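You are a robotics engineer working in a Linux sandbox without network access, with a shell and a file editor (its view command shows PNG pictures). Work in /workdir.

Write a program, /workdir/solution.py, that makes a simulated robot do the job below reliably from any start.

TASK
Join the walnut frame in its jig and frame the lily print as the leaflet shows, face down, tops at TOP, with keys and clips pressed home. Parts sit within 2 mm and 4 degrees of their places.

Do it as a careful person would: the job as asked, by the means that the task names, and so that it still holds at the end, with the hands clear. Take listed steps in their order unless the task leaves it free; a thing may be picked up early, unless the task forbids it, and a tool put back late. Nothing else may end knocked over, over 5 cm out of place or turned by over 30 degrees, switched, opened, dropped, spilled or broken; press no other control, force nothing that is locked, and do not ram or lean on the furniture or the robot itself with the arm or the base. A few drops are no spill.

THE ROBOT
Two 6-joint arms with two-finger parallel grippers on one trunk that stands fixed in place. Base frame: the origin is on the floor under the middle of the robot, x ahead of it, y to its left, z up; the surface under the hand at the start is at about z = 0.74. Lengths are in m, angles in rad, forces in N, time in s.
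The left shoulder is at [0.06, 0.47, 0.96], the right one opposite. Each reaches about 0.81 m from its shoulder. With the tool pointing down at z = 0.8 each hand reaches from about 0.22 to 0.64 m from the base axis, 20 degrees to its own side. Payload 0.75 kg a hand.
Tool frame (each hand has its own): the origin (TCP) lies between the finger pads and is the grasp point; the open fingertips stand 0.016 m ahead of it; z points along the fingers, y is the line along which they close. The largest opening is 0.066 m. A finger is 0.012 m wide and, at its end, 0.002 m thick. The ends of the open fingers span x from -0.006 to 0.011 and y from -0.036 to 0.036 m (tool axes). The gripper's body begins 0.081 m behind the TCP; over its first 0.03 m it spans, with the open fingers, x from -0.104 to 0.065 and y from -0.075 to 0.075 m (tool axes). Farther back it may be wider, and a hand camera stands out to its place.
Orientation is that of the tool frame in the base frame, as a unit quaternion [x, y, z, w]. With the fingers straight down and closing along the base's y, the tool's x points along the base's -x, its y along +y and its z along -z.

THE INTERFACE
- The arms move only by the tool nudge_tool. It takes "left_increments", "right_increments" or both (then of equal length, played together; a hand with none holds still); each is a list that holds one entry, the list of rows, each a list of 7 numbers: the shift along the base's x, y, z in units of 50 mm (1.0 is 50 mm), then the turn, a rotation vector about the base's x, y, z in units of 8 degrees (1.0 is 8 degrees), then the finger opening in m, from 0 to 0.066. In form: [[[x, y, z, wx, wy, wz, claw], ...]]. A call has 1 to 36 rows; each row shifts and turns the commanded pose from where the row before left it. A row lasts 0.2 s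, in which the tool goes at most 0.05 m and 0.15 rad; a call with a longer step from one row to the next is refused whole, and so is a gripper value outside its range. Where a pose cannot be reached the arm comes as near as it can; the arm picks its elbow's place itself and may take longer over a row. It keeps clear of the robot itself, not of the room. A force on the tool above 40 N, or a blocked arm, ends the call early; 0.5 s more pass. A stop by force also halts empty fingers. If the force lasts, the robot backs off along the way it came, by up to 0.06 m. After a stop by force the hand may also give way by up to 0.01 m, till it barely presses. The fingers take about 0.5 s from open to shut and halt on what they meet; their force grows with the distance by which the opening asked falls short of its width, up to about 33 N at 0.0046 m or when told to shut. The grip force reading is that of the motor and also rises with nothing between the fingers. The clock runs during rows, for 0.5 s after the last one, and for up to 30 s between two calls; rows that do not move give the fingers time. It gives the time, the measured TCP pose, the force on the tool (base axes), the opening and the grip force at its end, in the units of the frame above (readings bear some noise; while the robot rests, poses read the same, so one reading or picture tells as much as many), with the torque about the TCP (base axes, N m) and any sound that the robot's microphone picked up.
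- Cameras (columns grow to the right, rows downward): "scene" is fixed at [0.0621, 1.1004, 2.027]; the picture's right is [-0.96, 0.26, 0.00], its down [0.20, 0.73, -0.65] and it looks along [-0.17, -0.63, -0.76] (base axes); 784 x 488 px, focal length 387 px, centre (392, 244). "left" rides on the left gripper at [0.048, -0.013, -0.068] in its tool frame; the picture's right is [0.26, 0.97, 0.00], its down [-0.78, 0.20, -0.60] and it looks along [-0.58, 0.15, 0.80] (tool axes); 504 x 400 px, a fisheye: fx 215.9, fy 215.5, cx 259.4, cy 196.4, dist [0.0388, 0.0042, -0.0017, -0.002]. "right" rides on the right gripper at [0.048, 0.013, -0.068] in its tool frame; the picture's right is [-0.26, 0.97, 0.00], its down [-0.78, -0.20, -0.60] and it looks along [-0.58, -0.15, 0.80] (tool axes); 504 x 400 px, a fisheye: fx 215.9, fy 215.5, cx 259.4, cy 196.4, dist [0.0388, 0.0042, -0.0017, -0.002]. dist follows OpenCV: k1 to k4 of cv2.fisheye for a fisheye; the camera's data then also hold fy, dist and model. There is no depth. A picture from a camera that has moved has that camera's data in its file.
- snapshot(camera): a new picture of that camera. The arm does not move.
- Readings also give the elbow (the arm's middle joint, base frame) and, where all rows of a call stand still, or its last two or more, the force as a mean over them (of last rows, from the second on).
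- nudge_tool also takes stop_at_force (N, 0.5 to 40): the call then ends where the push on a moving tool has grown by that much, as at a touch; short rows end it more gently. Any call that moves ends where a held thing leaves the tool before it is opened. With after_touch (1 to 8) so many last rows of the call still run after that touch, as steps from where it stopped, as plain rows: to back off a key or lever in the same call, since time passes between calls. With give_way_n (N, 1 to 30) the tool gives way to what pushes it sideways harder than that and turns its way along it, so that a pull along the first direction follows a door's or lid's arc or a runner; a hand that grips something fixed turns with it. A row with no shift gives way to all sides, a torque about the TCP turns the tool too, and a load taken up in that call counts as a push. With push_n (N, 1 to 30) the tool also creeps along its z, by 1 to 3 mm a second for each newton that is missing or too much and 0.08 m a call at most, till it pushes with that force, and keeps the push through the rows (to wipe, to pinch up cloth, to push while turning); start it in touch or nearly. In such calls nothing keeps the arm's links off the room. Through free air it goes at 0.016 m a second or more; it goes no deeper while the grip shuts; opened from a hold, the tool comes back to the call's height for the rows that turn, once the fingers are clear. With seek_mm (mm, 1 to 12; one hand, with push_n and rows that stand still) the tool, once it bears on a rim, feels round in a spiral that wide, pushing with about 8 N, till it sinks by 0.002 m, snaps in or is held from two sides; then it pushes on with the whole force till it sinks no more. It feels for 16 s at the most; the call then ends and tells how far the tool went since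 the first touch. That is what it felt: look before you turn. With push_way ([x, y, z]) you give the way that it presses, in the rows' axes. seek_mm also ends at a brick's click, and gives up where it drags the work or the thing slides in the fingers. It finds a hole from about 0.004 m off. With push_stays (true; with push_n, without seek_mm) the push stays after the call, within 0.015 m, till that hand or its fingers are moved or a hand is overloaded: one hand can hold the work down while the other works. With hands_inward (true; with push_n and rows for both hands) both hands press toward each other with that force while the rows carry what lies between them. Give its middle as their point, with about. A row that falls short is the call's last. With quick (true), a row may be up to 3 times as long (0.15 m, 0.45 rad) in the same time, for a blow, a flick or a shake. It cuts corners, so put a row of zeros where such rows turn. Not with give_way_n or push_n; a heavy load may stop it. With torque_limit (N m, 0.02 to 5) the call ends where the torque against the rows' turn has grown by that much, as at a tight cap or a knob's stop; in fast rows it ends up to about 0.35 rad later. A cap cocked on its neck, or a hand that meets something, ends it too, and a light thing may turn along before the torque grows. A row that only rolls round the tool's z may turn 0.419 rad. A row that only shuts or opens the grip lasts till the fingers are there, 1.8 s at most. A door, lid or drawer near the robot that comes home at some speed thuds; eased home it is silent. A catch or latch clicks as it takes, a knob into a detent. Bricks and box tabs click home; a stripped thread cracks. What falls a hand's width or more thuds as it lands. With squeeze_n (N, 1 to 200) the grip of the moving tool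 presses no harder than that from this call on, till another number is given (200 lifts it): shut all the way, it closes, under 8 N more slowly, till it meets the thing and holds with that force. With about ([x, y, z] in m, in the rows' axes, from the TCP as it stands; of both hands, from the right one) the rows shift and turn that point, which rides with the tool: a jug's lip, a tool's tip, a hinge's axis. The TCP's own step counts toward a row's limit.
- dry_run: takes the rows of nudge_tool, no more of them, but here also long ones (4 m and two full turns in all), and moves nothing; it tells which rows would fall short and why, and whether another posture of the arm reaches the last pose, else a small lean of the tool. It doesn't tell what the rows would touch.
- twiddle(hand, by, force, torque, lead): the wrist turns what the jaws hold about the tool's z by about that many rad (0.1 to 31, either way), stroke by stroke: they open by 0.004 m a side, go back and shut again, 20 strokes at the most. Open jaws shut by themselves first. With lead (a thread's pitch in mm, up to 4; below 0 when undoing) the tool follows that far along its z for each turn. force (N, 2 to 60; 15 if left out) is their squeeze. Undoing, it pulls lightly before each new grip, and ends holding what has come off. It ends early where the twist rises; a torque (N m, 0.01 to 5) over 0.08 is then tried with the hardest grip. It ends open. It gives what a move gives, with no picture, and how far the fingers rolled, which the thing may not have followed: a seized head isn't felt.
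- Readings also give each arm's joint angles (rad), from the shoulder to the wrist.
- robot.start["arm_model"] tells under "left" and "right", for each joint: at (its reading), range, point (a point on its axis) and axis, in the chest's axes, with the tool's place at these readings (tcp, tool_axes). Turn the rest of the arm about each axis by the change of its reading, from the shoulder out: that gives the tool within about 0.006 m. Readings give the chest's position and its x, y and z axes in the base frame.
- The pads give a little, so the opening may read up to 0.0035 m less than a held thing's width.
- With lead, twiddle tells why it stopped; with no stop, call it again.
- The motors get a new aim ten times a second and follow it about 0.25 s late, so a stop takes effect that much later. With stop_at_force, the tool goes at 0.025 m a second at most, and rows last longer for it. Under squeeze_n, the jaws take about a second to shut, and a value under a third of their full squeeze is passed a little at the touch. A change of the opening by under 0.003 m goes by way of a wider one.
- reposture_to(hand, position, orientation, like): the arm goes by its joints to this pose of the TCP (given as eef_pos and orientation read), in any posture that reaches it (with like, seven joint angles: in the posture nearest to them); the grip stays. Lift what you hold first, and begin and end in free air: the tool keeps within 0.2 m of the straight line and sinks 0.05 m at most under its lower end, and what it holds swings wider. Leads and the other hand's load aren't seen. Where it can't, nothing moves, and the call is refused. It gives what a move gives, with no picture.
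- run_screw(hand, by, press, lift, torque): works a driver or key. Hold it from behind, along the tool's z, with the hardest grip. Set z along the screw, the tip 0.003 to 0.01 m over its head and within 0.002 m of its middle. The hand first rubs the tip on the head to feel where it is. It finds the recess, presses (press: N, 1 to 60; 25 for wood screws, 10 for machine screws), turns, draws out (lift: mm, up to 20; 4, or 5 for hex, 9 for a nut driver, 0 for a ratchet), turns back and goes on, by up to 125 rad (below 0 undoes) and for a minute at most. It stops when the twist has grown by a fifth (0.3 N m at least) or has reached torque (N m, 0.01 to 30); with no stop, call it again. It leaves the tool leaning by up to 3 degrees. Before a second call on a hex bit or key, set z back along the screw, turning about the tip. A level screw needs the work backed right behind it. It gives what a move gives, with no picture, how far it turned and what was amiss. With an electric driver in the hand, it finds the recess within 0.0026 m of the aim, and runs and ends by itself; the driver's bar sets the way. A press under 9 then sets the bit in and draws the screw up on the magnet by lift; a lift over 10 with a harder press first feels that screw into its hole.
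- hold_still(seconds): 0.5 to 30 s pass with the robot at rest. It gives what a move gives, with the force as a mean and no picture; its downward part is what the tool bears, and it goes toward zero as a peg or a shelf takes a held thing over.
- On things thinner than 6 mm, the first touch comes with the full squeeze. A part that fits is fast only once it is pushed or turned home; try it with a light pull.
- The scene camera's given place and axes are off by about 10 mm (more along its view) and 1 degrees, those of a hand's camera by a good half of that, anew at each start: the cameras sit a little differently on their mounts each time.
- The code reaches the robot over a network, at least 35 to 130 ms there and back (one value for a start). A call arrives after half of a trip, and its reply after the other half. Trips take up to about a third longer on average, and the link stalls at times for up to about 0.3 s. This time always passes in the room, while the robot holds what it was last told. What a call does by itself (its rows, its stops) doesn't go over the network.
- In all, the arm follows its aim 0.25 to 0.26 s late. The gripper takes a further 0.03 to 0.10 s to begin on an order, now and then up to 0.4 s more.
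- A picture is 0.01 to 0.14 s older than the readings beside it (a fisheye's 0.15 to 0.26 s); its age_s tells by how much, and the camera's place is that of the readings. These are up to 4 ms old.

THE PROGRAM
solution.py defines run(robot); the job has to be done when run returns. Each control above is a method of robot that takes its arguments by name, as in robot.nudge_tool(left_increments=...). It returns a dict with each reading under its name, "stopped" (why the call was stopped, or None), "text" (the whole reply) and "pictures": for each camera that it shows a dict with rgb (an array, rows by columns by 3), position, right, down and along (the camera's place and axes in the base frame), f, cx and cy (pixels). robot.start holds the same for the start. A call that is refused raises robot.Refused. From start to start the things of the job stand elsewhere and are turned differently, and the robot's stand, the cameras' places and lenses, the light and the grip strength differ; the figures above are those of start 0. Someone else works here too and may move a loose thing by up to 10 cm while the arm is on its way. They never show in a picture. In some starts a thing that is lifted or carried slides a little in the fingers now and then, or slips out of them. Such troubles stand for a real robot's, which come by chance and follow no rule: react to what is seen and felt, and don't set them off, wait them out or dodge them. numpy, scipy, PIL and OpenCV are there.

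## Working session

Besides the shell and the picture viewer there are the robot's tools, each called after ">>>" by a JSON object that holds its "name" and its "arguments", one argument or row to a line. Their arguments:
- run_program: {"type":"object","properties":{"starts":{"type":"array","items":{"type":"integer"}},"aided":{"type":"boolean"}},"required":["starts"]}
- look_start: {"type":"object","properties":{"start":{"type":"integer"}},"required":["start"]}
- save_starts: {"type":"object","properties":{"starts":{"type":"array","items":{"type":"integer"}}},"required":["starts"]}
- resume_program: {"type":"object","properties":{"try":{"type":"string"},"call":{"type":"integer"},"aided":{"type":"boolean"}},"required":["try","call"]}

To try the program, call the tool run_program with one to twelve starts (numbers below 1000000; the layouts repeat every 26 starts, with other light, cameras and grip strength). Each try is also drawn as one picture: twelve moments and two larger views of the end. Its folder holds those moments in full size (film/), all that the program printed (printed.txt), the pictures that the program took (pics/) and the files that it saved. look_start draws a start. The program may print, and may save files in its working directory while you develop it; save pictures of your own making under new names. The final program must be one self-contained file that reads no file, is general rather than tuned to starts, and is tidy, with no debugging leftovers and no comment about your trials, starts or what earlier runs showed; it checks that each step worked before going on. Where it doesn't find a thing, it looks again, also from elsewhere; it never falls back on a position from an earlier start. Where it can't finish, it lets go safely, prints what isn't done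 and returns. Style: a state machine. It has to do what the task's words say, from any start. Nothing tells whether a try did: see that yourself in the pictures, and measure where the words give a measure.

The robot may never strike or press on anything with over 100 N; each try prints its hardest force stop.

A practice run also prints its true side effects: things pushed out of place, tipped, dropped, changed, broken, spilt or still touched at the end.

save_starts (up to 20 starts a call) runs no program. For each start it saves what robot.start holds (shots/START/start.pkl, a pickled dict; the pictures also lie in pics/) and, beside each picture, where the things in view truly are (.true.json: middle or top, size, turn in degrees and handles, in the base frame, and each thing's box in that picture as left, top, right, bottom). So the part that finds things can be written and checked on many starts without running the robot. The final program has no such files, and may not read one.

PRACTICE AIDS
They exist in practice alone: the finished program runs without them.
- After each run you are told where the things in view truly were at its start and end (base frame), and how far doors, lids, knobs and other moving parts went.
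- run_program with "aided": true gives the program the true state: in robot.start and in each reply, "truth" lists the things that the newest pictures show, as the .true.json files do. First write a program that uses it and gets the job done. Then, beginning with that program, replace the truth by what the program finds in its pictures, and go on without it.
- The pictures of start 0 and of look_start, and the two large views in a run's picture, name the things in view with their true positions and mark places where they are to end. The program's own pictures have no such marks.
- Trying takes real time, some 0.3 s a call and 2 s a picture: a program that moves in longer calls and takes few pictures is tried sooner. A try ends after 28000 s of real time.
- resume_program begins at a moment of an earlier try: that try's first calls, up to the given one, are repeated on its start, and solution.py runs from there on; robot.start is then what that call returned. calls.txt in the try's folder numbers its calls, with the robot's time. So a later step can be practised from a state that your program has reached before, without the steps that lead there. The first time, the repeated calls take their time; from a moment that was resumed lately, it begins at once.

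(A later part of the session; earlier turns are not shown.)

```bash
cd /workdir && cat off.py sf.py tr.py
```

```text
# offline helpers on the new code
import pickle,glob,json,time,sys,os
for f in sorted(glob.glob('/workdir/src/*.py')): exec(compile(open(f).read(),f,'exec'))
np.set_printoptions(precision=2,suppress=True,linewidth=200)
class FakeRobot:
    def __init__(s,start): s.start=start
def up(rgb,sc,g=1): return cv2.resize(np.ascontiguousarray((255*(rgb[:,:,::-1]/255.)**g).astype(np.uint8)),None,fx=sc,fy=sc,interpolation=cv2.INTER_CUBIC if sc>=1 else cv2.INTER_AREA)
def grid(ims,cols,f='v/a.png'):
    ims=list(ims)
    while len(ims)%cols: ims.append(ims[0]*0)
    cv2.imwrite('/workdir/'+f,np.vstack([np.hstack(ims[i:i+cols]) for i in range(0,len(ims),cols)]))
def draw(v,bodies,sc=1,size=None,at=None,g=.8,text=''):
    im=up(v.rgb,sc,g)
    for i,(S,T) in enumerate(bodies):
        _,uv,_,ol=v.edge_points(S,T)
        for p in (uv+.5)*sc-.5: cv2.circle(im,tuple(np.round(p*16).astype(int)),10 if sc>1.5 else 4,[(0,255,0),(255,255,0),(255,0,255),(255,0,0)][i%4],-1,cv2.LINE_AA,4)
    if size:
        c=(v.pixels(apply(bodies[0][1],bodies[0][0].middle) if at is None else at)+.5)*sc
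        c=np.clip(c,0,[im.shape[1]-1,im.shape[0]-1])
        im=cv2.getRectSubPix(im,(size,size) if np.isscalar(size) else size,(float(round(c[0]))+.5,float(round(c[1]))+.5))
    if text: cv2.putText(im,str(text),(3,13),0,.45,(0,255,255))
    return im
def load(run):
    d=glob.glob(f'/workdir/runs/{run}')+glob.glob(f'/workdir/runs/{run}_*');f=open(d[0]+'/views.pkl','rb');L=[]
    while 1:
        try: L.append(pickle.load(f))
        except Exception: return L
_R=FakeRobot(pickle.load(open('/workdir/shots/4/start.pkl','rb')));_A={h:Arm(_R,h) for h in HANDS}
import copy
def view(e):
    a=copy.copy(_A[e['hand']])
    for k in('joints','width','offsets','flex','base','mount','cast'): setattr(a,k,e[k])
    if "lens" in e: a.lens=copy.copy(a.lens);a.lens.focal,a.lens.centre,a.lens.terms=e["lens"]
    v=View(cv2.imdecode(e['png'],1),a);v.e=e;return v
def P(T): return '(%.1f %.1f %.1f y%.1f t%.1f)'%(*(T[:3,3]*1e3),heading(T),angle(T[:3,2],Z))
def note(*a): print(*[round(float(x),2) if isinstance(x,(float,np.floating)) else x for x in a])
def tints(v):
    g=v.rgb.mean(2,keepdims=True)*.45*np.ones(3)
    for n,c in(('walnut',(0,120,255)),('red',(255,0,0)),('brass',(255,255,0))):
        t=(v.tint(n)*v.clear)[...,None];g=g*(1-t)+t*np.array(c)
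    return g.astype(np.uint8)
ALLSEATS=RAIL_SEATS+KEY_SEATS+SHEET_SEATS+CLIP_SEATS
def D(A,B):
    d=difference(A,B);return '[%.1f %.1f %.1f|%.1f %.1f %.1f]'%(*d[:3]*1e3,*np.degrees(d[3:]))
def job_from(f):
    c=pickle.load(open(glob.glob('/workdir/runs/'+f)[0],'rb'));job=Job(FakeRobot(pickle.load(open(c['start'],'rb'))));B=lambda b:b and Body(globals()[b[0]],b[1])
    for a,d,l in zip(job.arms,c['arms'],c['loads']): a.__dict__.update(d);job.loads[a]=B(l)
    job.jig=Body(JIG,c['jig']);job.home=c['home'];job.edge=c['edge'];job.fixtures=[B(b) for b in c['fix']];job.boards={B(b).shape:B(b) for b in c['boards']};job.loose=[B(b) for b in c['loose']];job.fitted={ALLSEATS[i]:T for i,T in c['fitted'].items()};job.unexplored=[]
    return job
from off import *
# usage: sf.py run scale cols fit[+fit]... (v12 = bare view; suffix z = zoom)
def fits(run):
    f=open(glob.glob(f'runs/{run}')[0]+'/fits.pkl','rb');L=[]
    while 1:
        try: L.append(pickle.load(f))
        except Exception: return L
if __name__=='__main__':
    run=sys.argv[1];L=load(run);F=fits(run);sc=float(sys.argv[2]);ims=[];size=(int(504*sc),int(400*sc))
    for a in sys.argv[4:]:
        if '_' in a: run=a;L=load(run);F=fits(run);continue
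        z=1+a.count('z');a=a.replace('z','')
        if a[0]=='v': v=view(L[int(a[1:])]);ims.append(draw(v,[],sc*z,size,apply(v.tool,TIP),text=a) if z>1 else draw(v,[],sc,text=a)[:size[1],:size[0]]);continue
        fs=[F[int(i)] for i in a.split('+')];v=view(L[fs[0]['views'][-1]]);B=[(globals()[f['shape']],f['pose']) for f in fs]
        ims.append(draw(v,B,sc*z,size if z>1 else None,text=a)[:size[1],:size[0]])
    grid(ims,int(sys.argv[3]))
from off import *
# usage: tr.py run word from to
L=load(sys.argv[1]);last=None
for i in range(int(sys.argv[3]),min(int(sys.argv[4])+1,len(L))):
    s=[(x['name'].split()[-1],*[round(c*1e3) for c in x['centre']],int(x['yaw']),x['tilt'],round(x['foot_top_z'][0]*1e3)) for x in L[i]['truth'] or [] if any(w in x['name'] for w in sys.argv[2].split(',')) and (len(sys.argv)<6 or abs(x['centre'][1]+.05)<.15)]
    if s!=last: print(i,L[i]['hand'][0],*[' '.join(map(str,x))+';' for x in s])
    last=s
```

```bash
cd /workdir && python3 tr.py 028_start0 key,jig 69 100 j; sed -n '/^feel 27/,/^feel 350/p' runs/028_start0/res.txt | grep -v "^[0-9]" | cut -c1-110 | head -64; python3 sf.py 028_start0 0.8 4 v74zz v75zz v76zz v77zz v82zz v90zz v91zz v92zz; sed -n '/^def with_rims/,$p' src/b_shape.py
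```

```text
69 r jig 414 -68 755 -93 0 740;
71 l
72 l jig 414 -68 755 -93 0 740;
73 l
74 l key 329 25 810 -3 1 802; jig 414 -68 755 -93 0 740;
75 l key 331 26 810 -3 0 802; jig 414 -68 755 -93 0 740;
76 l key 330 24 812 -3 0 804; jig 414 -68 755 -93 0 740;
77 l key 329 25 811 -2 1 802; jig 414 -68 755 -93 0 740;
78 l
81 l jig 414 -68 755 -93 0 740;
82 l key 330 27 811 177 0 803; key 327 28 774 -3 0 766; jig 414 -68 755 -93 0 740;
83 l key 331 27 809 177 0 801; key 327 28 774 -3 0 766; jig 414 -68 755 -93 0 740;
84 l key 416 -30 814 177 1 806; jig 414 -68 755 -93 0 740;
85 r key 412 -31 772 177 0 764; key 327 28 774 -3 0 766; jig 414 -68 755 -93 0 740;
86 r key 412 -31 772 177 0 764; jig 414 -68 755 -93 0 740;
87 r key 412 -31 772 177 0 764; key 327 28 774 -3 0 766; jig 414 -68 755 -93 0 740;
89 r key 326 -148 810 -94 1 802; jig 414 -68 755 -93 0 740;
90 r key 318 -155 774 -92 0 766; key 327 28 774 -2 0 766; jig 414 -68 755 -93 0 740;
91 r key 318 -155 774 -92 0 766; jig 414 -68 755 -93 0 740;
92 r key 318 -155 774 -92 0 766; key 327 28 774 -2 0 766; jig 414 -68 755 -93 0 740;
94 r key 318 -155 774 -92 0 766; jig 414 -68 755 -93 0 740;
95 r key 318 -155 774 -92 0 766; key 327 28 774 -2 0 766; jig 414 -68 755 -93 0 740;
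96 l key 318 -155 774 -92 0 766; key 327 28 774 -2 0 766;
100 l key 336 39 809 178 1 801; key 318 -155 774 -92 0 766; key 327 28 774 -2 0 766; jig 414 -68 755 -93 0 740;
feel 273 [-0.3 -0.3 9.0|0.0 -0.1 0.0] [0. 0.] [ 1.8 -5.3 -0.5]
feel 274 [-0.3 -0.2 8.0|-0.1 -0.1 0.0] [0. 0.] [ 1.9 -4.8 -0.8]
feel 275 [0.1 -0.7 8.0|-0.3 -0.2 0.0] [0. 0.] [ 0.4  1.5 -1.5]
feel 276 [-0.1 -0.0 8.8|-0.0 -0.1 -0.1] [0. 0.] [-0.5 -1.1  0.5]
feel 277 [0.1 -1.2 8.9|-0.4 -0.1 -0.1] [0. 0.] [ 4.4 -8.   0.3]
feel 278 [0.6 -0.0 8.7|-0.1 -0.1 -0.0] [1.1 0. ] [-0.5  2.  -0.5]
feel 279 [0.3 1.8 6.8|0.0 -0.0 -0.1] [0.2 1.1] [ 2.3 -4.9 -2.1]
feel 280 [0.8 0.8 6.8|-0.2 -0.2 0.0] [-1.   0.4] [ 2.1 -1.7 -0.8]
feel 281 [-0.7 -0.7 6.5|-0.2 -0.1 -0.0] [-0.6 -1. ] [ 2.4 -4.3 -0.6]
feel 282 [0.7 -0.8 6.1|-0.2 -0.2 -0.1] [ 0.8 -0.7] [ 2.2 -3.1 -0.7]
feel 283 [0.4 1.1 4.3|-0.0 -0.1 0.0] [0.8 0.7] [ 2.1 -4.2 -1.3]
feel 284 [0.4 1.1 3.8|-0.1 -0.1 0.0] [-0.5  1. ] [ 2.2 -4.2 -0.2]
feel 285 [-0.4 0.6 3.9|-0.1 -0.1 -0.0] [-1.  -0.4] [-2.1  3.4 -0.2]
feel 286 [-0.4 0.5 4.1|-0.1 -0.1 -0.0] [ 0.2 -1.1] [-3.4  8.3 -0.3]
settle 1 [0.5 0.3 0.6]
feel 292 [-0.1 -0.8 8.6|-0.1 0.0 0.1] [0. 0.] [-4.6  7.  -0.7]
feel 293 [0.3 -1.0 8.2|-0.2 -0.2 -0.1] [0. 0.] [ 4.1 -6.   0.6]
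feel 294 [-0.6 0.5 6.0|-0.1 -0.1 -0.1] [0. 0.] [ 1.2 -3.5 -1.8]
feel 295 [-0.1 -0.4 6.0|-0.3 -0.2 -0.1] [0. 0.] [ 1.  -1.8  1.3]
feel 296 [-0.4 0.5 6.0|-0.1 -0.1 -0.2] [0. 0.] [-2.   0.9  0.8]
feel 297 [2.1 0.8 6.7|-0.2 -0.2 -0.1] [2. 0.] [-5.7  8.8  0.2]
feel 298 [0.9 2.4 4.5|-0.0 -0.1 -0.1] [0.3 2. ] [ 4.7 -8.2 -1.5]
feel 299 [-0.8 0.7 4.1|-0.3 -0.2 -0.1] [-1.9  0.7] [-0.8 -0.3 -0.6]
feel 300 [-1.0 -0.7 6.2|-0.2 -0.1 -0.1] [-1.  -1.7] [-5.6 10.3  1.5]
feel 301 [0.2 -1.8 7.4|-0.2 -0.2 -0.1] [ 1.5 -1.3] [-6.1  9.7  0.6]
feel 302 [2.2 0.3 6.4|-0.1 -0.1 -0.1] [1.5 1.3] [ 3.  -5.8 -1.2]
feel 303 [0.2 1.7 3.8|0.1 -0.0 -0.2] [-1.   1.7] [ 4.7 -9.2 -1.9]
feel 304 [-1.0 -0.2 4.4|-0.1 -0.1 -0.2] [-1.9 -0.7] [-3.2  6.4  0.5]
feel 305 [-0.8 -1.2 5.5|-0.1 -0.1 -0.2] [ 0.3 -2. ] [-5.5  9.9 -0.1]
settle 6 [-0.2  0.   0.3]
feel 319 [0.6 -0.9 8.4|-0.2 -0.1 0.0] [0. 0.] [-2.2  3.3  0.3]
feel 320 [-0.3 0.1 6.4|-0.1 -0.1 -0.0] [0. 0.] [-2.   1.8 -1.5]
feel 321 [0.3 -0.6 6.5|-0.3 -0.2 -0.1] [0. 0.] [-1.7  2.4  0. ]
feel 322 [0.6 -1.0 6.9|-0.4 -0.2 -0.1] [0. 0.] [ 2.9 -5.   0.4]
feel 323 [0.4 -0.6 6.6|-0.3 -0.2 -0.1] [0. 0.] [ 3.9 -7.5  0.7]
feel 324 [0.9 -0.5 5.2|-0.3 -0.2 -0.2] [1.1 0. ] [ 3.1 -7.3 -0.2]
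feel 325 [0.4 0.8 3.6|-0.2 -0.1 -0.1] [0.2 1.1] [ 3.6 -5.4  0.4]
feel 326 [0.6 -0.0 3.3|-0.5 -0.3 -0.1] [-1.   0.4] [ 2.6 -4.6 -1.6]
feel 327 [-0.3 1.5 3.5|-0.1 -0.0 -0.0] [-0.6 -1. ] [-1.7  3.4  0.8]
feel 328 [0.4 -0.0 3.3|-0.2 -0.3 0.2] [ 0.8 -0.7] [ 2.  -2.6  1.1]
feel 329 [0.4 -0.3 2.8|-0.4 -0.3 0.1] [0.8 0.7] [ 3.7 -5.6 -0.7]
feel 330 [0.0 0.1 2.2|-0.4 -0.3 0.1] [-0.5  1. ] [ 5.6 -9.3  0. ]
feel 331 [-0.2 0.1 2.6|-0.3 -0.2 -0.1] [-1.  -0.4] [-0.1  0.9 -0.7]
feel 332 [-0.0 0.1 2.8|-0.2 -0.2 0.2] [ 0.2 -1.1] [-4.4  6.5  0.6]
settle 0 [-0.4  0.6  0.2]
feel 337 [0.1 -0.4 7.1|-0.2 -0.1 -0.0] [0. 0.] [-1.1  0.4 -1.3]
feel 338 [0.4 -0.9 7.1|-0.4 -0.2 -0.0] [0. 0.] [-0.3  2.4 -0.2]
feel 339 [0.3 -0.8 6.7|-0.4 -0.2 -0.0] [0. 0.] [ 4.  -6.7  0.5]
feel 340 [0.1 -0.2 6.3|-0.3 -0.2 -0.0] [0. 0.] [ 4.1 -7.4  0.7]
feel 341 [0.2 0.2 6.0|-0.3 -0.1 0.1] [0. 0.] [-0.9  0.7  1.3]
feel 342 [1.4 -1.2 5.8|-0.4 -0.2 0.1] [2. 0.] [ 3.6 -6.6  0.2]
feel 343 [0.7 0.8 3.1|-0.4 -0.3 -0.0] [0.3 2. ] [  5.8 -10.3  -2.5]
feel 344 [0.5 1.1 3.0|-0.4 -0.2 0.1] [-1.9  0.7] [  6.7 -10.5   2.1]
feel 345 [-1.7 -0.8 4.2|-0.3 -0.1 0.1] [-1.  -1.7] [-2.4  3.2  1.5]
feel 346 [-0.3 -1.9 3.8|-0.3 -0.2 0.0] [ 1.5 -1.3] [ 3.8 -6.5  0.2]
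feel 347 [-0.2 -1.0 3.0|-0.5 -0.3 -0.2] [1.5 1.3] [  5.1 -12.1   0.3]
feel 348 [0.2 0.2 2.3|-0.5 -0.3 0.1] [-1.   1.7] [ 3.7 -5.4 -2. ]
feel 349 [0.2 0.2 2.5|-0.5 -0.3 -0.0] [-1.9 -0.7] [ 0.7  0.4 -1.6]
feel 350 [0.3 -0.2 3.0|-0.4 -0.2 -0.0] [ 0.3 -2. ] [ 0.9 -2.1  0.3]
```

View /workdir/v/a.png

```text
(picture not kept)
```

```bash
cd /workdir && cat src/c_vision.py | sed -n '1,262p'
```

```text
# ------------------------------------------------------------------ vision

class Lens:
    """A hand camera's fisheye."""

    def __init__(self, picture):
        self.focal = np.array([picture["f"], picture["fy"]])
        self.centre = np.array([picture["cx"], picture["cy"]])
        self.terms = np.r_[np.array(picture["dist"])[::-1], 1.0]
        rows, columns = picture["rgb"].shape[:2]
        self.grid = np.stack(np.meshgrid(np.arange(columns), np.arange(rows)), axis=-1)
        self.field = (np.linalg.norm(self.grid - self.centre, axis=-1) < 0.48 * columns).astype(np.float32)
        self.field[:3] = self.field[-3:] = self.field[:, :3] = self.field[:, -3:] = 0

    def project(self, points):
        radius = np.hypot(points[..., 0], points[..., 1]) + 1e-12
        theta = np.arctan2(radius, points[..., 2])
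        bent = theta * np.polyval(self.terms, np.minimum(theta, 1.45) ** 2)
        return points[..., :2] * (bent / radius)[..., None] * self.focal + self.centre

    def rays(self, pixels):
        plane = (np.asarray(pixels, float) - self.centre) / self.focal
        theta = bent = np.linalg.norm(plane, axis=-1, keepdims=True) + 1e-12
        for _ in range(5):
            theta = bent / np.polyval(self.terms, theta ** 2)
        return np.concatenate([plane * np.sin(theta) / bent, np.cos(theta)], axis=-1)


def sample(image, pixels, smooth=cv2.INTER_LINEAR):
    """The image's values at fractional pixels; zero outside it."""
    shape = pixels.shape[:-1] + image.shape[2:]
    if not pixels.size:
        return np.zeros(shape, np.float32)
    grid = pixels.reshape(len(pixels), -1, 2).astype(np.float32)
    return cv2.remap(image, grid, None, smooth).reshape(shape)


def blur(image, sigma):
    return cv2.GaussianBlur(image.astype(np.float32), (0, 0), sigma)


def grown(mask, pixels):
    return cv2.dilate(mask.astype(np.uint8), cv2.getStructuringElement(cv2.MORPH_ELLIPSE, (2 * pixels + 1,) * 2)) > 0


def find_edges(image, pixels, normals, reach, favour=None):
    """Offset along each normal to the best edge within reach, and its strength (0 for none)."""
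    steps = np.arange(-reach - 1, reach + 1.01, 0.5)
    line = pixels[:, None] + steps[:, None] * normals[:, None]
    beside = (normals[:, ::-1] * (1, -1))[:, None]
    profile = sum(sample(image, line + side * beside, cv2.INTER_CUBIC) for side in (-1, 0, 1)) / 3
    change = profile[:, 2:] - profile[:, :-2]
    strength = np.linalg.norm(change, axis=2) / 3 ** 0.5
    inner = strength[:, 1:-1]
    merit = inner * (inner > strength[:, :-2]) * (inner >= strength[:, 2:]) * np.exp(-(steps[2:-2] / reach) ** 2)
    if favour is not None:
        merit = merit * favour(line[:, 2:-2], change[:, 1:-1])
    rows, best = np.arange(len(pixels)), merit.argmax(axis=1)
    before, peak, after = (strength[rows, best + k] for k in range(3))
    offset = steps[best + 2] + np.clip(0.25 * (before - after) / np.minimum(before - 2 * peak + after, -1e-6), -1, 1)
    return offset, np.where((merit[rows, best] > 0) & (peak > 2), peak, 0)


class View:
    """One picture of a hand camera, with the arm's posture at that moment."""

    def __init__(self, rgb, arm):
        self.rgb, self.arm, self.lens = rgb, arm, arm.lens
        self.joints, self.width = arm.joints, arm.width
        self.image = blur(255 * (rgb / np.float32(255)) ** 0.75, 0.7)
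        self.logs = np.log(blur(rgb, 0.7) + 4)
        self.locate()

    def locate(self):
        """Takes the camera's pose, and what the fingers cover, from the arm's calibration."""
        self.tool, self.tints = self.arm.tool_at(self.joints), {}
        self.camera = self.tool @ self.arm.mount
        self.fingers = [(FINGERS[side], self.tool @ pose(Y * side * self.width / 2)) for side in (1, -1)]
        self.clear = self.lens.field * ~grown(self.cover(self.fingers), 2)

    def pixels(self, points):
        return self.lens.project(apply(inv(self.camera), points))

    def rays(self, pixels):
        return self.lens.rays(pixels) @ self.camera[:3, :3].T

    def on_level(self, pixels, height):
        rays = self.rays(pixels)
        return self.camera[:3, 3] + rays * (height - self.camera[2, 3]) / np.minimum(rays[..., 2:], -1e-3)

    def sees(self, points, hiders=()):
        seen = sample(self.lens.field, self.pixels(points)) > 0.99
        for other, at in [*self.fingers, *hiders]:
            seen[seen] = ~other.hides(apply(inv(at), self.camera[:3, 3]), apply(inv(at), points[seen]), 0.8 * MM)
        return seen

    def cover(self, bodies):
        """The pixels that the (shape, pose) pairs cover."""
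        mask = np.zeros(self.rgb.shape[:2], np.uint8)
        for shape, T in bodies:
            for wire in shape.wires:
                outline = cv2.convexHull(np.round(self.pixels(apply(T, wire)) * 16).astype(np.int32))
                cv2.fillConvexPoly(mask, outline, 1, shift=4)
        return mask > 0

    def colour(self, shape, T):
        shown = self.cover([(shape, T)]) & (self.clear > 0)
        return np.median(self.logs[shown], axis=0) if shown.any() else self.arm.cast

    def set_cast(self, cast):
        self.arm.cast, self.tints = np.float32(cast), {}

    def tint(self, name):
        """How much each pixel looks like the named material, from 0 to 1."""
        if name not in self.tints:
            logs = self.logs - self.arm.cast
            self.tints[name] = TINTS[name](logs[..., 0] - logs[..., 1], logs[..., 1] - logs[..., 2], logs[..., 0])
        return self.tints[name]

    def overlap(self, shape, T):
        """How well a small part's silhouette agrees with the patch of its tint, from 0 to 1."""
        cover = self.cover([(shape, T)])
        drawn, seen = cover * self.clear, self.tint(shape.tint) * grown(cover, 12) * self.clear
        return float(np.minimum(drawn, seen).sum() / (np.maximum(drawn, seen).sum() + 10))

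    def compare(self, earlier):
        """Gives the tint "new" to what was not in an earlier picture from the same place."""
        change = blur(self.logs - earlier.logs, 0.7)
        change -= np.median(change[self.clear > 0], axis=0)
        light = change.mean(axis=2)
        new = ramp(np.linalg.norm(change - light[..., None], axis=2) + 0.3 * np.maximum(light, -0.3 * light), 0.06, 0.16)
        self.tints["new"] = cv2.morphologyEx(new, cv2.MORPH_OPEN, np.ones((5, 5), np.uint8))

    def edge_points(self, shape, T, hiders=()):
        """The shape's edge points in view: indices, pixels, outward normals and outline flags."""
        index, outline = shape.edges_seen(apply(inv(T), self.camera[:3, 3]))
        points = apply(T, shape.points[index])
        seen = self.sees(points, hiders)
        index, outline, points = index[seen], outline[seen], points[seen]
        pixels = self.pixels(points)
        normals = unit(self.pixels(points + 1e-4 * shape.tangents[index] @ T[:3, :3].T) - pixels)[:, ::-1] * (1, -1)
        outward = self.pixels(points + 1e-4 * shape.faces[index].sum(axis=1) @ T[:3, :3].T) - pixels
        return index, pixels, normals * np.where((outward * normals).sum(axis=1) < 0, -1, 1)[:, None], outline

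    def slopes(self, points, normals):
        """Pixels gained along each normal per metre of the point's shift along x, y and z."""
        pixels = self.pixels(points)
        return np.stack([((self.pixels(points + 1e-5 * axis) - pixels) * normals).sum(axis=1) / 1e-5
                         for axis in (X, Y, Z)], axis=1)


def ramp(values, none, full):
    return np.clip((values - none) / (full - none), 0, 1).astype(np.float32)


# From log(R / G), log(G / B) and log(R), each taken relative to the jig's pale wood.
TINTS = {
    "wood": lambda red, yellow, light: ramp(red, -0.17, -0.08),
    "bench": lambda red, yellow, light: ramp(red, -0.08, -0.17) * ramp(light, -1.3, -0.9),
    "walnut": lambda red, yellow, light: (ramp(red - 0.7 * yellow - 0.05 * light, 0.07, 0.15) * ramp(red, -0.12, -0.02)
                                          * ramp(red - yellow, 0.55, 0.4) * ramp(light, -2.2, -1.7)),
    "dark": lambda red, yellow, light: ramp(light, -0.5, -2.5),
    "red": lambda red, yellow, light: ramp(red - 0.8 * yellow, 0.3, 0.48) * ramp(light, -2.2, -1.7),
    "brass": lambda red, yellow, light: (ramp(yellow - 1.3 * red, 0.1, 0.3) * ramp(yellow, 0, 0.15)
                                         * ramp(red, -0.25, -0.15) * ramp(light, -2.0, -1.4)),
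}


class Fit:
    """A shape's pose, refined on the edges in some views.

    spread holds how far the pose may stray from the guess along and about the axes of a frame;
    slack is how far the cameras may be off from one another."""

    def __init__(self, shape, guess, views, spread, reaches, hiders=(), tint=None, axes=None, slack=0.7 * MM,
                 stress=None):
        self.pose = guess
        axes = np.kron(np.eye(2), np.eye(3) if axes is None else axes[:3, :3])
        prior = np.eye(6 + 3 * len(views)) / (slack if len(views) > 1 else 1e-7) ** 2
        prior[:6, :6] = axes @ np.diag(1 / np.square(spread)) @ axes.T
        drifts = np.zeros((len(views), 3))
        for reach in reaches:
            parts = [self.measure(shape, view, drift, reach, hiders, tint, stress) for view, drift in zip(views, drifts)]
            offsets, weights = (np.concatenate([part[k] for part in parts]) for k in (1, 2))
            J = np.hstack([np.vstack([part[0] for part in parts]), block_diag(*[part[0][:, :3] for part in parts])])
            strayed = np.r_[difference(self.pose, guess), drifts.ravel()]
            step = np.zeros(len(prior))
            for scale in (0.7, 0.4, 0.3):
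                weighted = J.T * 2 * weights / (1 + ((offsets - J @ step) / (scale * reach)) ** 2)
                step = np.linalg.solve(weighted @ J + prior, weighted @ offsets - prior @ strayed)
            self.pose, drifts = nudged(self.pose, step[:6]), drifts + step[6:].reshape(-1, 3)
        self.covariance = np.linalg.inv(weighted @ J + prior)[:6, :6]
        self.count = len(offsets)
        self.support = float(np.sum(np.minimum(2 * weights, 1) * np.exp(-((offsets - J @ step) / 0.7) ** 2)))
        self.score = self.support / (self.count + 5)

    def measure(self, shape, view, drift, reach, hiders, tint, stress):
        T = shifted(self.pose, drift)
        index, pixels, normals, outline = view.edge_points(shape, T, hiders)

        def tinted(line, _):
            inside, outside = (sample(view.tint(tint), line + side * normals[:, None]) for side in (-1.5, 1.5))
            return 0.05 + 0.25 * inside + np.maximum(inside - outside, 0) * outline[:, None]

        offsets, strength = find_edges(view.image, pixels, normals, reach, tinted if tint else None)
        points = apply(T, shape.points[index])
        slopes = view.slopes(points, normals)
        weights = np.minimum(strength / 8, 1) * (1 if stress is None else stress(points))
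        return np.hstack([slopes, np.cross(points - T[:3, 3], slopes)]), offsets, weights


def spread(across, up, tilt, spin):
    """Standard deviations for a fit: across and along z in mm, about the other axes and about z in degrees."""
    return np.r_[across * MM, across * MM, up * MM, np.radians([tilt, tilt, spin])]


class Chart:
    """A grid on a level plane, onto which views are laid."""

    def __init__(self, middle, half, cell):
        self.cell = cell
        steps = np.arange(-round(half / cell), round(half / cell) + 1) * cell
        self.points = np.stack(np.meshgrid(steps, steps, [0.0], indexing="ij"), axis=-1)[:, :, 0] + middle

    def lay(self, views, tint):
        """From -1 where the views agree that a cell lacks the tint, to 1 where they agree that it has it."""
        total, weight = 0, 0.2
        for view in views:
            pixels = view.pixels(self.points)
            seen = sample(view.clear, pixels)
            total, weight = total + (2 * sample(view.tint(tint), pixels) - 1) * seen, weight + seen
        return total / weight

    def under(self, bodies):
        """The cells that lie within the bodies' bounds."""
        covered = np.zeros(self.points.shape[:2], bool)
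        for shape, T in bodies:
            local = apply(inv(T), self.points)[..., :2]
            covered |= ((local > shape.low[:2]) & (local < shape.high[:2])).all(axis=-1)
        return covered

    def search(self, values, pattern, half, headings, count, apart):
        """The best places for a pattern, a function of its own x and y, as (merit, pose)."""
        steps = np.arange(-round(half / self.cell), round(half / self.cell) + 1) * self.cell
        x, y = np.meshgrid(steps, steps, indexing="ij")
        merits = np.array([cv2.filter2D(values.astype(np.float32), -1,
                                        pattern(x * np.cos(a) + y * np.sin(a), y * np.cos(a) - x * np.sin(a)),
                                        borderType=cv2.BORDER_CONSTANT) for a in np.radians(headings)])
        best, found = merits.max(axis=0), []
        for _ in range(count):
            cell = np.unravel_index(best.argmax(), best.shape)
            T = flat(*self.points[cell], headings[merits[:, cell[0], cell[1]].argmax()])
            found.append((float(best[cell]), T))
            best[(np.abs(apply(inv(T), self.points)[..., :2]) < apart).all(axis=-1)] = -np.inf
        return found


def rim_pattern(length, width, inner, outer):
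    """Favours a band inside a rectangle's edge over a band around it."""
    def pattern(x, y):
```

```bash
cd /workdir && grep -n "def \|^class " src/b_shape.py; sed -n '/^JIG/,$p' src/b_shape.py
```

```text
8:class Shape:
11:    def __init__(self, solids, step, floor=None, tint=None):
47:    def with_rims(self, outlines, height):
60:    def surface(self):
67:    def depth(self, points):
71:    def distance(self, points, limit):
76:    def hides(self, eye, points, margin=-0.05 * MM):
85:    def edges_seen(self, eye):
94:def prism(outline, bottom, top):
98:def block(x0, x1, y0, y1, z0, z1, chamfer=0.0):
105:def arc(x, y, radius, degrees):
109:def fourfold(figures):
115:def jig_solids():
121:def frame_solids():
127:def rail_solids():
145:def key_solids():
151:def clip_solids():
162:def board_solids():
168:def sheet(thickness):
173:def finger_solids(side):
204:class Body:
207:    def __init__(self, shape, at):
210:    def __iter__(self):
214:    def middle(self):
JIG = Shape(jig_solids(), 6, floor=1)
HOLE = np.array(arc(0, 0, 2.65, range(0, 360, 15)))
BOW_TIE = np.array([(0, -3.1), (9.2, -6.2), (9.2, 6.2), (0, 3.1), (-9.2, 6.2), (-9.2, -6.2)])
RAIL = Shape(rail_solids(), 2, floor=1, tint="walnut").with_rims([HOLE - (0, 3.5)], 24)
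FRAME = Shape(frame_solids(), 4, floor=17, tint="walnut").with_rims(
    fourfold([HOLE + (94, 0), BOW_TIE @ turn(Z, 45)[:2, :2] + 91.5]), 40)
KEY = Shape(key_solids(), 1.2, tint="red")
CLIP = Shape(clip_solids(), 1.2, tint="brass")
SOCKETS = {KEY: Shape([[(x, y, 8) for x, y in BOW_TIE if x * side >= 0] + [(0, 0, 7)] for side in (1, -1)],
                      1, floor=7.999, tint="dark"),
           CLIP: Shape([[(x, y, 0) for x, y in HOLE] + [(0, 0, -1)]], 0.6, floor=-0.001, tint="dark")}
BOARD = Shape(board_solids(), 6, floor=1)
TRAY = Shape([block(-130, 130, -120, 120, 0, 11, 0.5)], 6, floor=1)
SHEETS = PANE, PRINT, BACK = sheet(2), sheet(3), sheet(3.5)
FINGERS = {side: Shape(finger_solids(side), 4) for side in (1, -1)}
PALM = Shape([block(-22, 22, -77, 77, -120, -80), block(-106, -22, -27, 27, -145, -96),
              block(22, 67, -32, 32, -105, -68), block(-35, 35, -35, 35, -235, -120)], 10)
TIP = np.array([3.6, 0, 16.45]) * MM
WIDE_OPEN = 0.066
TABLE = 0.74


class Body:
    """A thing on the bench, or in a hand if its pose is given in the tool frame."""

    def __init__(self, shape, at):
        self.shape, self.pose = shape, at

    def __iter__(self):
        return iter((self.shape, self.pose))

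    @property
    def middle(self):
        return apply(self.pose, self.shape.middle)
```

```bash
cd /workdir && sed -n '127,184p' src/b_shape.py; for s in 3 4; do echo == $s; awk '$1>=330 && $1<=900' runs/028_start$s/log.txt | grep "PLAN\|SETB\|feel\|grip\|socket\|TEXT\|track_load K" | cut -c1-130 | head -42; done; python3 tr.py 028_start3 key 60 90 j | cut -c1-140
```

```text
def rail_solids():
    """A rail along x, back up, lip toward +y, with a half dovetail in each mitre."""
    along, inward = np.array([-1, 1]) / 2 ** 0.5, np.array([-1, -1]) / 2 ** 0.5
    waist = [np.array([91.5, -1]) + s * 3.2 * along for s in (-1, 1)]
    tail = [np.array([91.5, -1]) + s * 6.4 * along + 9.2 * inward for s in (-1, 1)]
    outer, wall, lip = (107.5, -17), (80.5, 10), (73.5, 17)
    mirror = np.array([-1, 1])
    solids = [prism([outer, wall, wall * mirror, outer * mirror], 0, 8),
              prism([wall, lip, lip * mirror, wall * mirror], 0, 15),
              block(-tail[1][0], tail[1][0], -17, 10, 8, 24)]
    for side in (1, mirror):
        for outline in ([(tail[1][0], -17), (tail[0][0], -17), tail[0], tail[1]],
                        [(tail[0][0], -17), outer, waist[0], tail[0]],
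                        [tail[1], waist[1], wall, (tail[1][0], 10)]):
            solids.append(prism(np.array(outline) * side, 8, 24))
    return solids


def key_solids():
    """A bow tie along x, about its middle, with a lead-in at its foot."""
    return [prism([(0, 3), (0, -3), (s * 9, 6), (s * 9, -6)], -5, 8)
            + [(0, 2.1, -8), (0, -2.1, -8), (s * 8.2, 5, -8), (s * 8.2, -5, -8)] for s in (1, -1)]


def clip_solids():
    """Plate with its tongue toward +x, grip block and pin, about the pin's root."""
    quarter, ring = np.linspace(0, 90, 4), np.arange(0, 360, 45)
    half = arc(-3.5, 2.3, 3.4, quarter + 90) + arc(20, 1.2, 3.8, quarter)
    return [prism(half + [(x, -y) for x, y in half], 0, 2.1), block(-5.7, 7.4, -3.7, 3.7, 2.1, 11.1),
            prism(arc(0, 0, 2.5, ring), -4.6, 0) + [(x, y, -7) for x, y in arc(0, 0, 1.3, ring)]]


SLOTS = (2, 65, 129.5)


def board_solids():
    """The sheet board with its clip holder and the ribs of its three slots."""
    ribs = [block(slot + side - 4, slot + side + 4, -60, 60, 11, 33, 0.5) for slot in SLOTS for side in (-6, 6)]
    return [block(-155, 155, -110, 110, 0, 11, 0.5), block(-88.3, -45.4, -95, 95, 11, 19.5, 0.5)] + ribs


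def sheet(thickness):
    """A sheet lying face down, its top toward -x."""
    return Shape([block(-79.5, 79.5, -79.5, 79.5, -thickness / 2, thickness / 2)], 3, tint="new")


def finger_solids(side):
    """One finger of the shut gripper, in the tool frame."""
    blade = block(-1.3, 8.5, -0.2, 1.8, 16.3, 16.45) + [(-29, 7, -60), (-29, 20, -60), (23.5, 7, -60),
                                                       (20.5, 29, -45), (23.5, 29, -60)]
    root = [(-29, 7, -55), (23, 6, -38), (23, 27, -38), (33, 6, -48), (33, 32, -48), (33, 6, -66), (33, 33, -66),
            (-29, 6, -90), (-29, 33, -90)]
    return [np.array(solid) * (1, side, 1) for solid in (blade, root)]


JIG = Shape(jig_solids(), 6, floor=1)
HOLE = np.array(arc(0, 0, 2.65, range(0, 360, 15)))
BOW_TIE = np.array([(0, -3.1), (9.2, -6.2), (9.2, 6.2), (0, 3.1), (-9.2, 6.2), (-9.2, -6.2)])
== 3
 348 c210 v60 SETBACK a part is not where it was ['study', 'fetch', 'pick']
 364 c218 v63 PLAN KEY (337.8 226.4 757.8 y-179.2 t0.6) left cost 0.4 w 18/34 lean 6>6 seat 4 0.2s
 376 c224 v64   grip 16.7
 384 c228 v65   f88 track_load KEY 0.95 0 [0.6 -0.6 -0.2|0.2 0.1 -0.1]
 384 c228 v65   f90 track_socket None 0.56 64 [-0.1 0.2 0.0|-0.0 -0.0 -0.0]
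 401 c244 v65   feel True 12 [-0.1 -0.1 1.3|-0.4 -0.3 0.0]
 421 c254 v68 SETBACK a part is not in its hole ['press_home', 'secure', 'w']
 434 c262 v71 SETBACK a part is not where it was ['study', 'fetch', 'pick']
 455 c271 v74 PLAN KEY (268.8 266.3 746.7 y-172.0 t1.6) left cost 0.71 w 18/34 lean 4>6 seat 4 0.2s
 468 c277 v75   grip 16.8
 476 c281 v76   f96 track_load KEY 0.93 0 [0.4 -0.2 -0.1|-0.2 -0.2 -0.0]
 476 c281 v76   f98 track_socket None 0.74 64 [0.6 0.0 0.0|0.0 -0.0 -0.0]
 494 c298 v76   feel False 14 [0.3 0.1 7.3|-0.0 -0.1 0.0]
 497 c301 v77   f99 track_load KEY 0.95 0 [0.1 -0.0 -0.1|0.0 0.0 -0.0]
 497 c301 v77   f101 track_socket None 0.71 64 [0.1 0.1 0.0|-0.0 -0.0 -0.0]
 514 c317 v77 TEXT None heard: snap
 515 c318 v77   feel False 14 [-1.3 -0.5 4.5|-0.0 -0.0 0.1]
 517 c319 v77 SETBACK a part does not find its hole ['plug', 'place', 'run']
 522 c324 v78   f102 track_load KEY 0.95 0 [0.1 -0.0 -0.1|0.1 0.1 -0.0]
 522 c324 v78   f104 track_socket None 0.67 64 [-0.1 -0.1 0.0|-0.0 -0.0 0.0]
 542 c343 v78   feel False 14 [-0.5 0.5 4.4|-0.1 -0.0 0.1]
 545 c346 v79   f105 track_load KEY 0.95 0 [0.0 -0.1 -0.1|-0.0 -0.0 -0.0]
 545 c346 v79   f107 track_socket None 0.71 64 [-0.0 0.1 0.0|-0.0 -0.0 0.0]
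 562 c362 v79   feel False 14 [0.2 -0.4 3.9|-0.1 -0.2 0.0]
 564 c363 v79 SETBACK a part does not find its hole ['plug', 'place', 'run']
 589 c378 v82 PLAN KEY (289.4 107.0 746.3 y-94.2 t0.8) left cost 0.41 w 18/34 lean 5>6 seat 4 0.3s
 602 c384 v83   grip 17.2
 611 c388 v84   f110 track_load KEY 0.73 0 [0.8 -0.6 0.1|0.8 0.7 -0.1]
 611 c388 v84   f112 track_socket None 0.45 64 [0.1 0.5 -0.0|-0.0 0.0 0.0]
 611 c388 v84 SETBACK a part has slid too far in the fingers ['hover', 'plug', 'place']
 617 c393 v85   f113 track_load KEY 0.74 0 [0.1 0.0 -0.1|0.2 0.1 -0.1]
 617 c393 v85   f115 track_socket None 0.44 64 [-0.0 0.0 0.0|-0.0 0.0 0.0]
 617 c393 v85 SETBACK a part has slid too far in the fingers ['hover', 'plug', 'place']
 645 c409 v88 SETBACK a part is not where it was ['study', 'fetch', 'pick']
 658 c417 v91 SETBACK a part is not where it was ['study', 'fetch', 'pick']
 698 c436 v99 PLAN KEY (347.2 283.8 757.8 y-176.7 t0.7) left cost 0.61 w 18/34 lean 12>12 seat 4 0.3s
 709 c442 v100   grip 16.7
 718 c446 v101   f122 track_load KEY 0.67 0 [0.3 -0.2 -0.0|0.4 0.4 0.0]
 718 c446 v101   f124 track_socket None 0.44 64 [-0.1 0.1 0.0|0.0 -0.0 -0.0]
 740 c468 v101   feel False 14 [-0.6 1.3 19.9|-0.1 -0.2 0.2]
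 743 c471 v102   f125 track_load KEY 0.68 0 [0.0 -0.0 -0.0|0.1 0.1 0.0]
 743 c471 v102   f127 track_socket None 0.47 64 [-0.2 -0.8 0.0|0.0 -0.0 -0.0]
== 4
 338 c205 v54   grip 33.4
 386 c231 v60 PLAN RAIL (497.7 -232.2 748.4 y-0.2 t1.5) right cost 3.44 w 34/50 lean 18>18 seat 2 0.1s
 394 c234 v61 SETBACK a part has been moved ['pick', 'fetch', 'pick']
 408 c241 v63 PLAN RAIL (554.3 -490.8 737.1 y13.4 t2.2) right cost 4.39 w 34/44 lean 18>18 seat 2 0.1s
 422 c247 v64   grip 33.5
 488 c292 v73 SETBACK a part is not where it was ['study', 'fetch', 'pick']
 510 c306 v79 PLAN RAIL (502.6 -308.5 748.6 y-9.4 t1.2) right cost 0.28 w 34/50 lean 1>0 seat 3 0.1s
 518 c312 v80   grip 33.5
 566 c339 v87 PLAN KEY (362.1 428.6 744.1 y-112.0 t0.9) left cost 2.82 w 12/16 lean 19>18 seat 4 0.2s
 578 c347 v88   grip 10.5
 589 c351 v89   f125 track_load KEY 0.92 0 [-3.5 -3.5 -1.0|5.6 -5.9 -0.0]
 589 c351 v89   f127 track_socket None 0.8 64 [-0.1 0.1 0.0|-0.0 0.0 0.0]
 612 c372 v89   feel False 14 [-0.2 0.7 3.0|-0.2 -0.2 0.1]
 616 c375 v90   f128 track_load KEY 0.9 0 [5.4 4.2 -1.5|8.2 -8.5 -0.1]
 616 c375 v90   f130 track_socket None 0.73 39 [0.1 -0.1 -0.0|0.0 -0.0 -0.0]
 628 c385 v90   feel True 7 [-1.4 3.4 2.1|0.1 -0.0 -0.2]
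 650 c397 v93 SETBACK a part is not in its hole ['press_home', 'secure', 'w']
 663 c405 v96 PLAN KEY (332.3 93.1 788.0 y-138.0 t1.1) left cost 0.36 w 18/34 lean 1>0 seat 4 0.2s
 682 c412 v99 PLAN KEY (331.2 90.4 788.1 y-137.3 t0.5) left cost 0.35 w 18/34 lean 0>0 seat 4 0.3s
 692 c419 v100   grip 16.9
 696 c422 v101   f136 track_load KEY 0.93 0 [0.3 -0.2 -0.2|-0.1 -0.1 -0.0]
 696 c422 v101   f138 track_socket None 0.83 64 [-0.2 0.0 -0.0|-0.0 0.0 -0.0]
 715 c439 v101   feel False 14 [0.2 -0.6 3.3|-0.1 -0.2 -0.0]
 718 c442 v102   f139 track_load KEY 0.92 0 [0.1 -0.0 -0.2|0.2 0.1 -0.0]
 718 c442 v102   f141 track_socket None 0.87 64 [0.1 0.1 0.0|0.0 0.0 0.0]
 737 c459 v102   feel False 14 [0.1 -1.2 5.8|-0.3 -0.1 -0.1]
 738 c460 v102 SETBACK a part does not find its hole ['plug', 'place', 'run']
 744 c465 v103   f142 track_load KEY 0.93 0 [0.1 -0.1 -0.1|-0.1 -0.1 -0.0]
 744 c465 v103   f144 track_socket None 0.85 64 [-0.1 -0.1 -0.0|-0.0 0.0 -0.0]
 755 c475 v103   feel True 8 [0.1 -0.1 1.8|-0.3 -0.2 0.1]
 775 c485 v106 SETBACK a part is not in its hole ['press_home', 'secure', 'w']
 788 c493 v109 SETBACK a part is not where it was ['study', 'fetch', 'pick']
 810 c502 v112 PLAN KEY (313.9 352.8 744.6 y-98.7 t0.8) left cost 1.28 w 18/34 lean 12>12 seat 4 0.3s
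 820 c508 v113   grip 16.6
 827 c512 v114   f150 track_load KEY 0.82 0 [0.1 -0.1 0.2|0.6 0.6 0.1]
 827 c512 v114   f152 track_socket None 0.63 64 [0.0 0.1 -0.0|0.0 0.0 -0.0]
 846 c529 v114   feel False 14 [0.5 -0.8 4.8|-0.3 -0.2 -0.1]
 849 c532 v115   f153 track_load KEY 0.9 0 [-0.1 0.1 0.3|0.1 0.2 0.1]
 849 c532 v115   f155 track_socket None 0.64 64 [-0.0 0.1 -0.0|0.0 0.0 -0.0]
 867 c548 v115 TEXT None heard: snap
 869 c550 v115   feel False 14 [-0.2 0.1 4.0|-0.3 -0.1 0.0]
 870 c551 v115 SETBACK a part does not find its hole ['plug', 'place', 'run']
60 l
65 l key 331 19 810 178 0 802;
66 r key 327 23 774 177 0 766;
76 l key 330 21 808 -2 1 800; key 327 23 774 177 0 766;
77 l key 331 21 809 -2 1 801; key 327 23 774 177 0 766;
78 l key 331 20 809 -2 0 801; key 327 23 773 178 0 765;
79 l key 330 21 810 -2 1 802; key 327 23 773 178 0 765;
80 l key 327 24 789 -2 2 781; key 327 23 773 178 0 765;
84 l key 327 24 789 -2 2 781; key 327 23 773 178 0 765; key 332 20 810 -3 1 802;
85 l key 327 24 789 -2 2 781; key 327 23 773 178 0 765; key 331 20 809 -2 1 800;
86 r key 327 24 789 -3 2 781; key 327 23 773 178 0 765; key 328 6 787 46 90 772;
```

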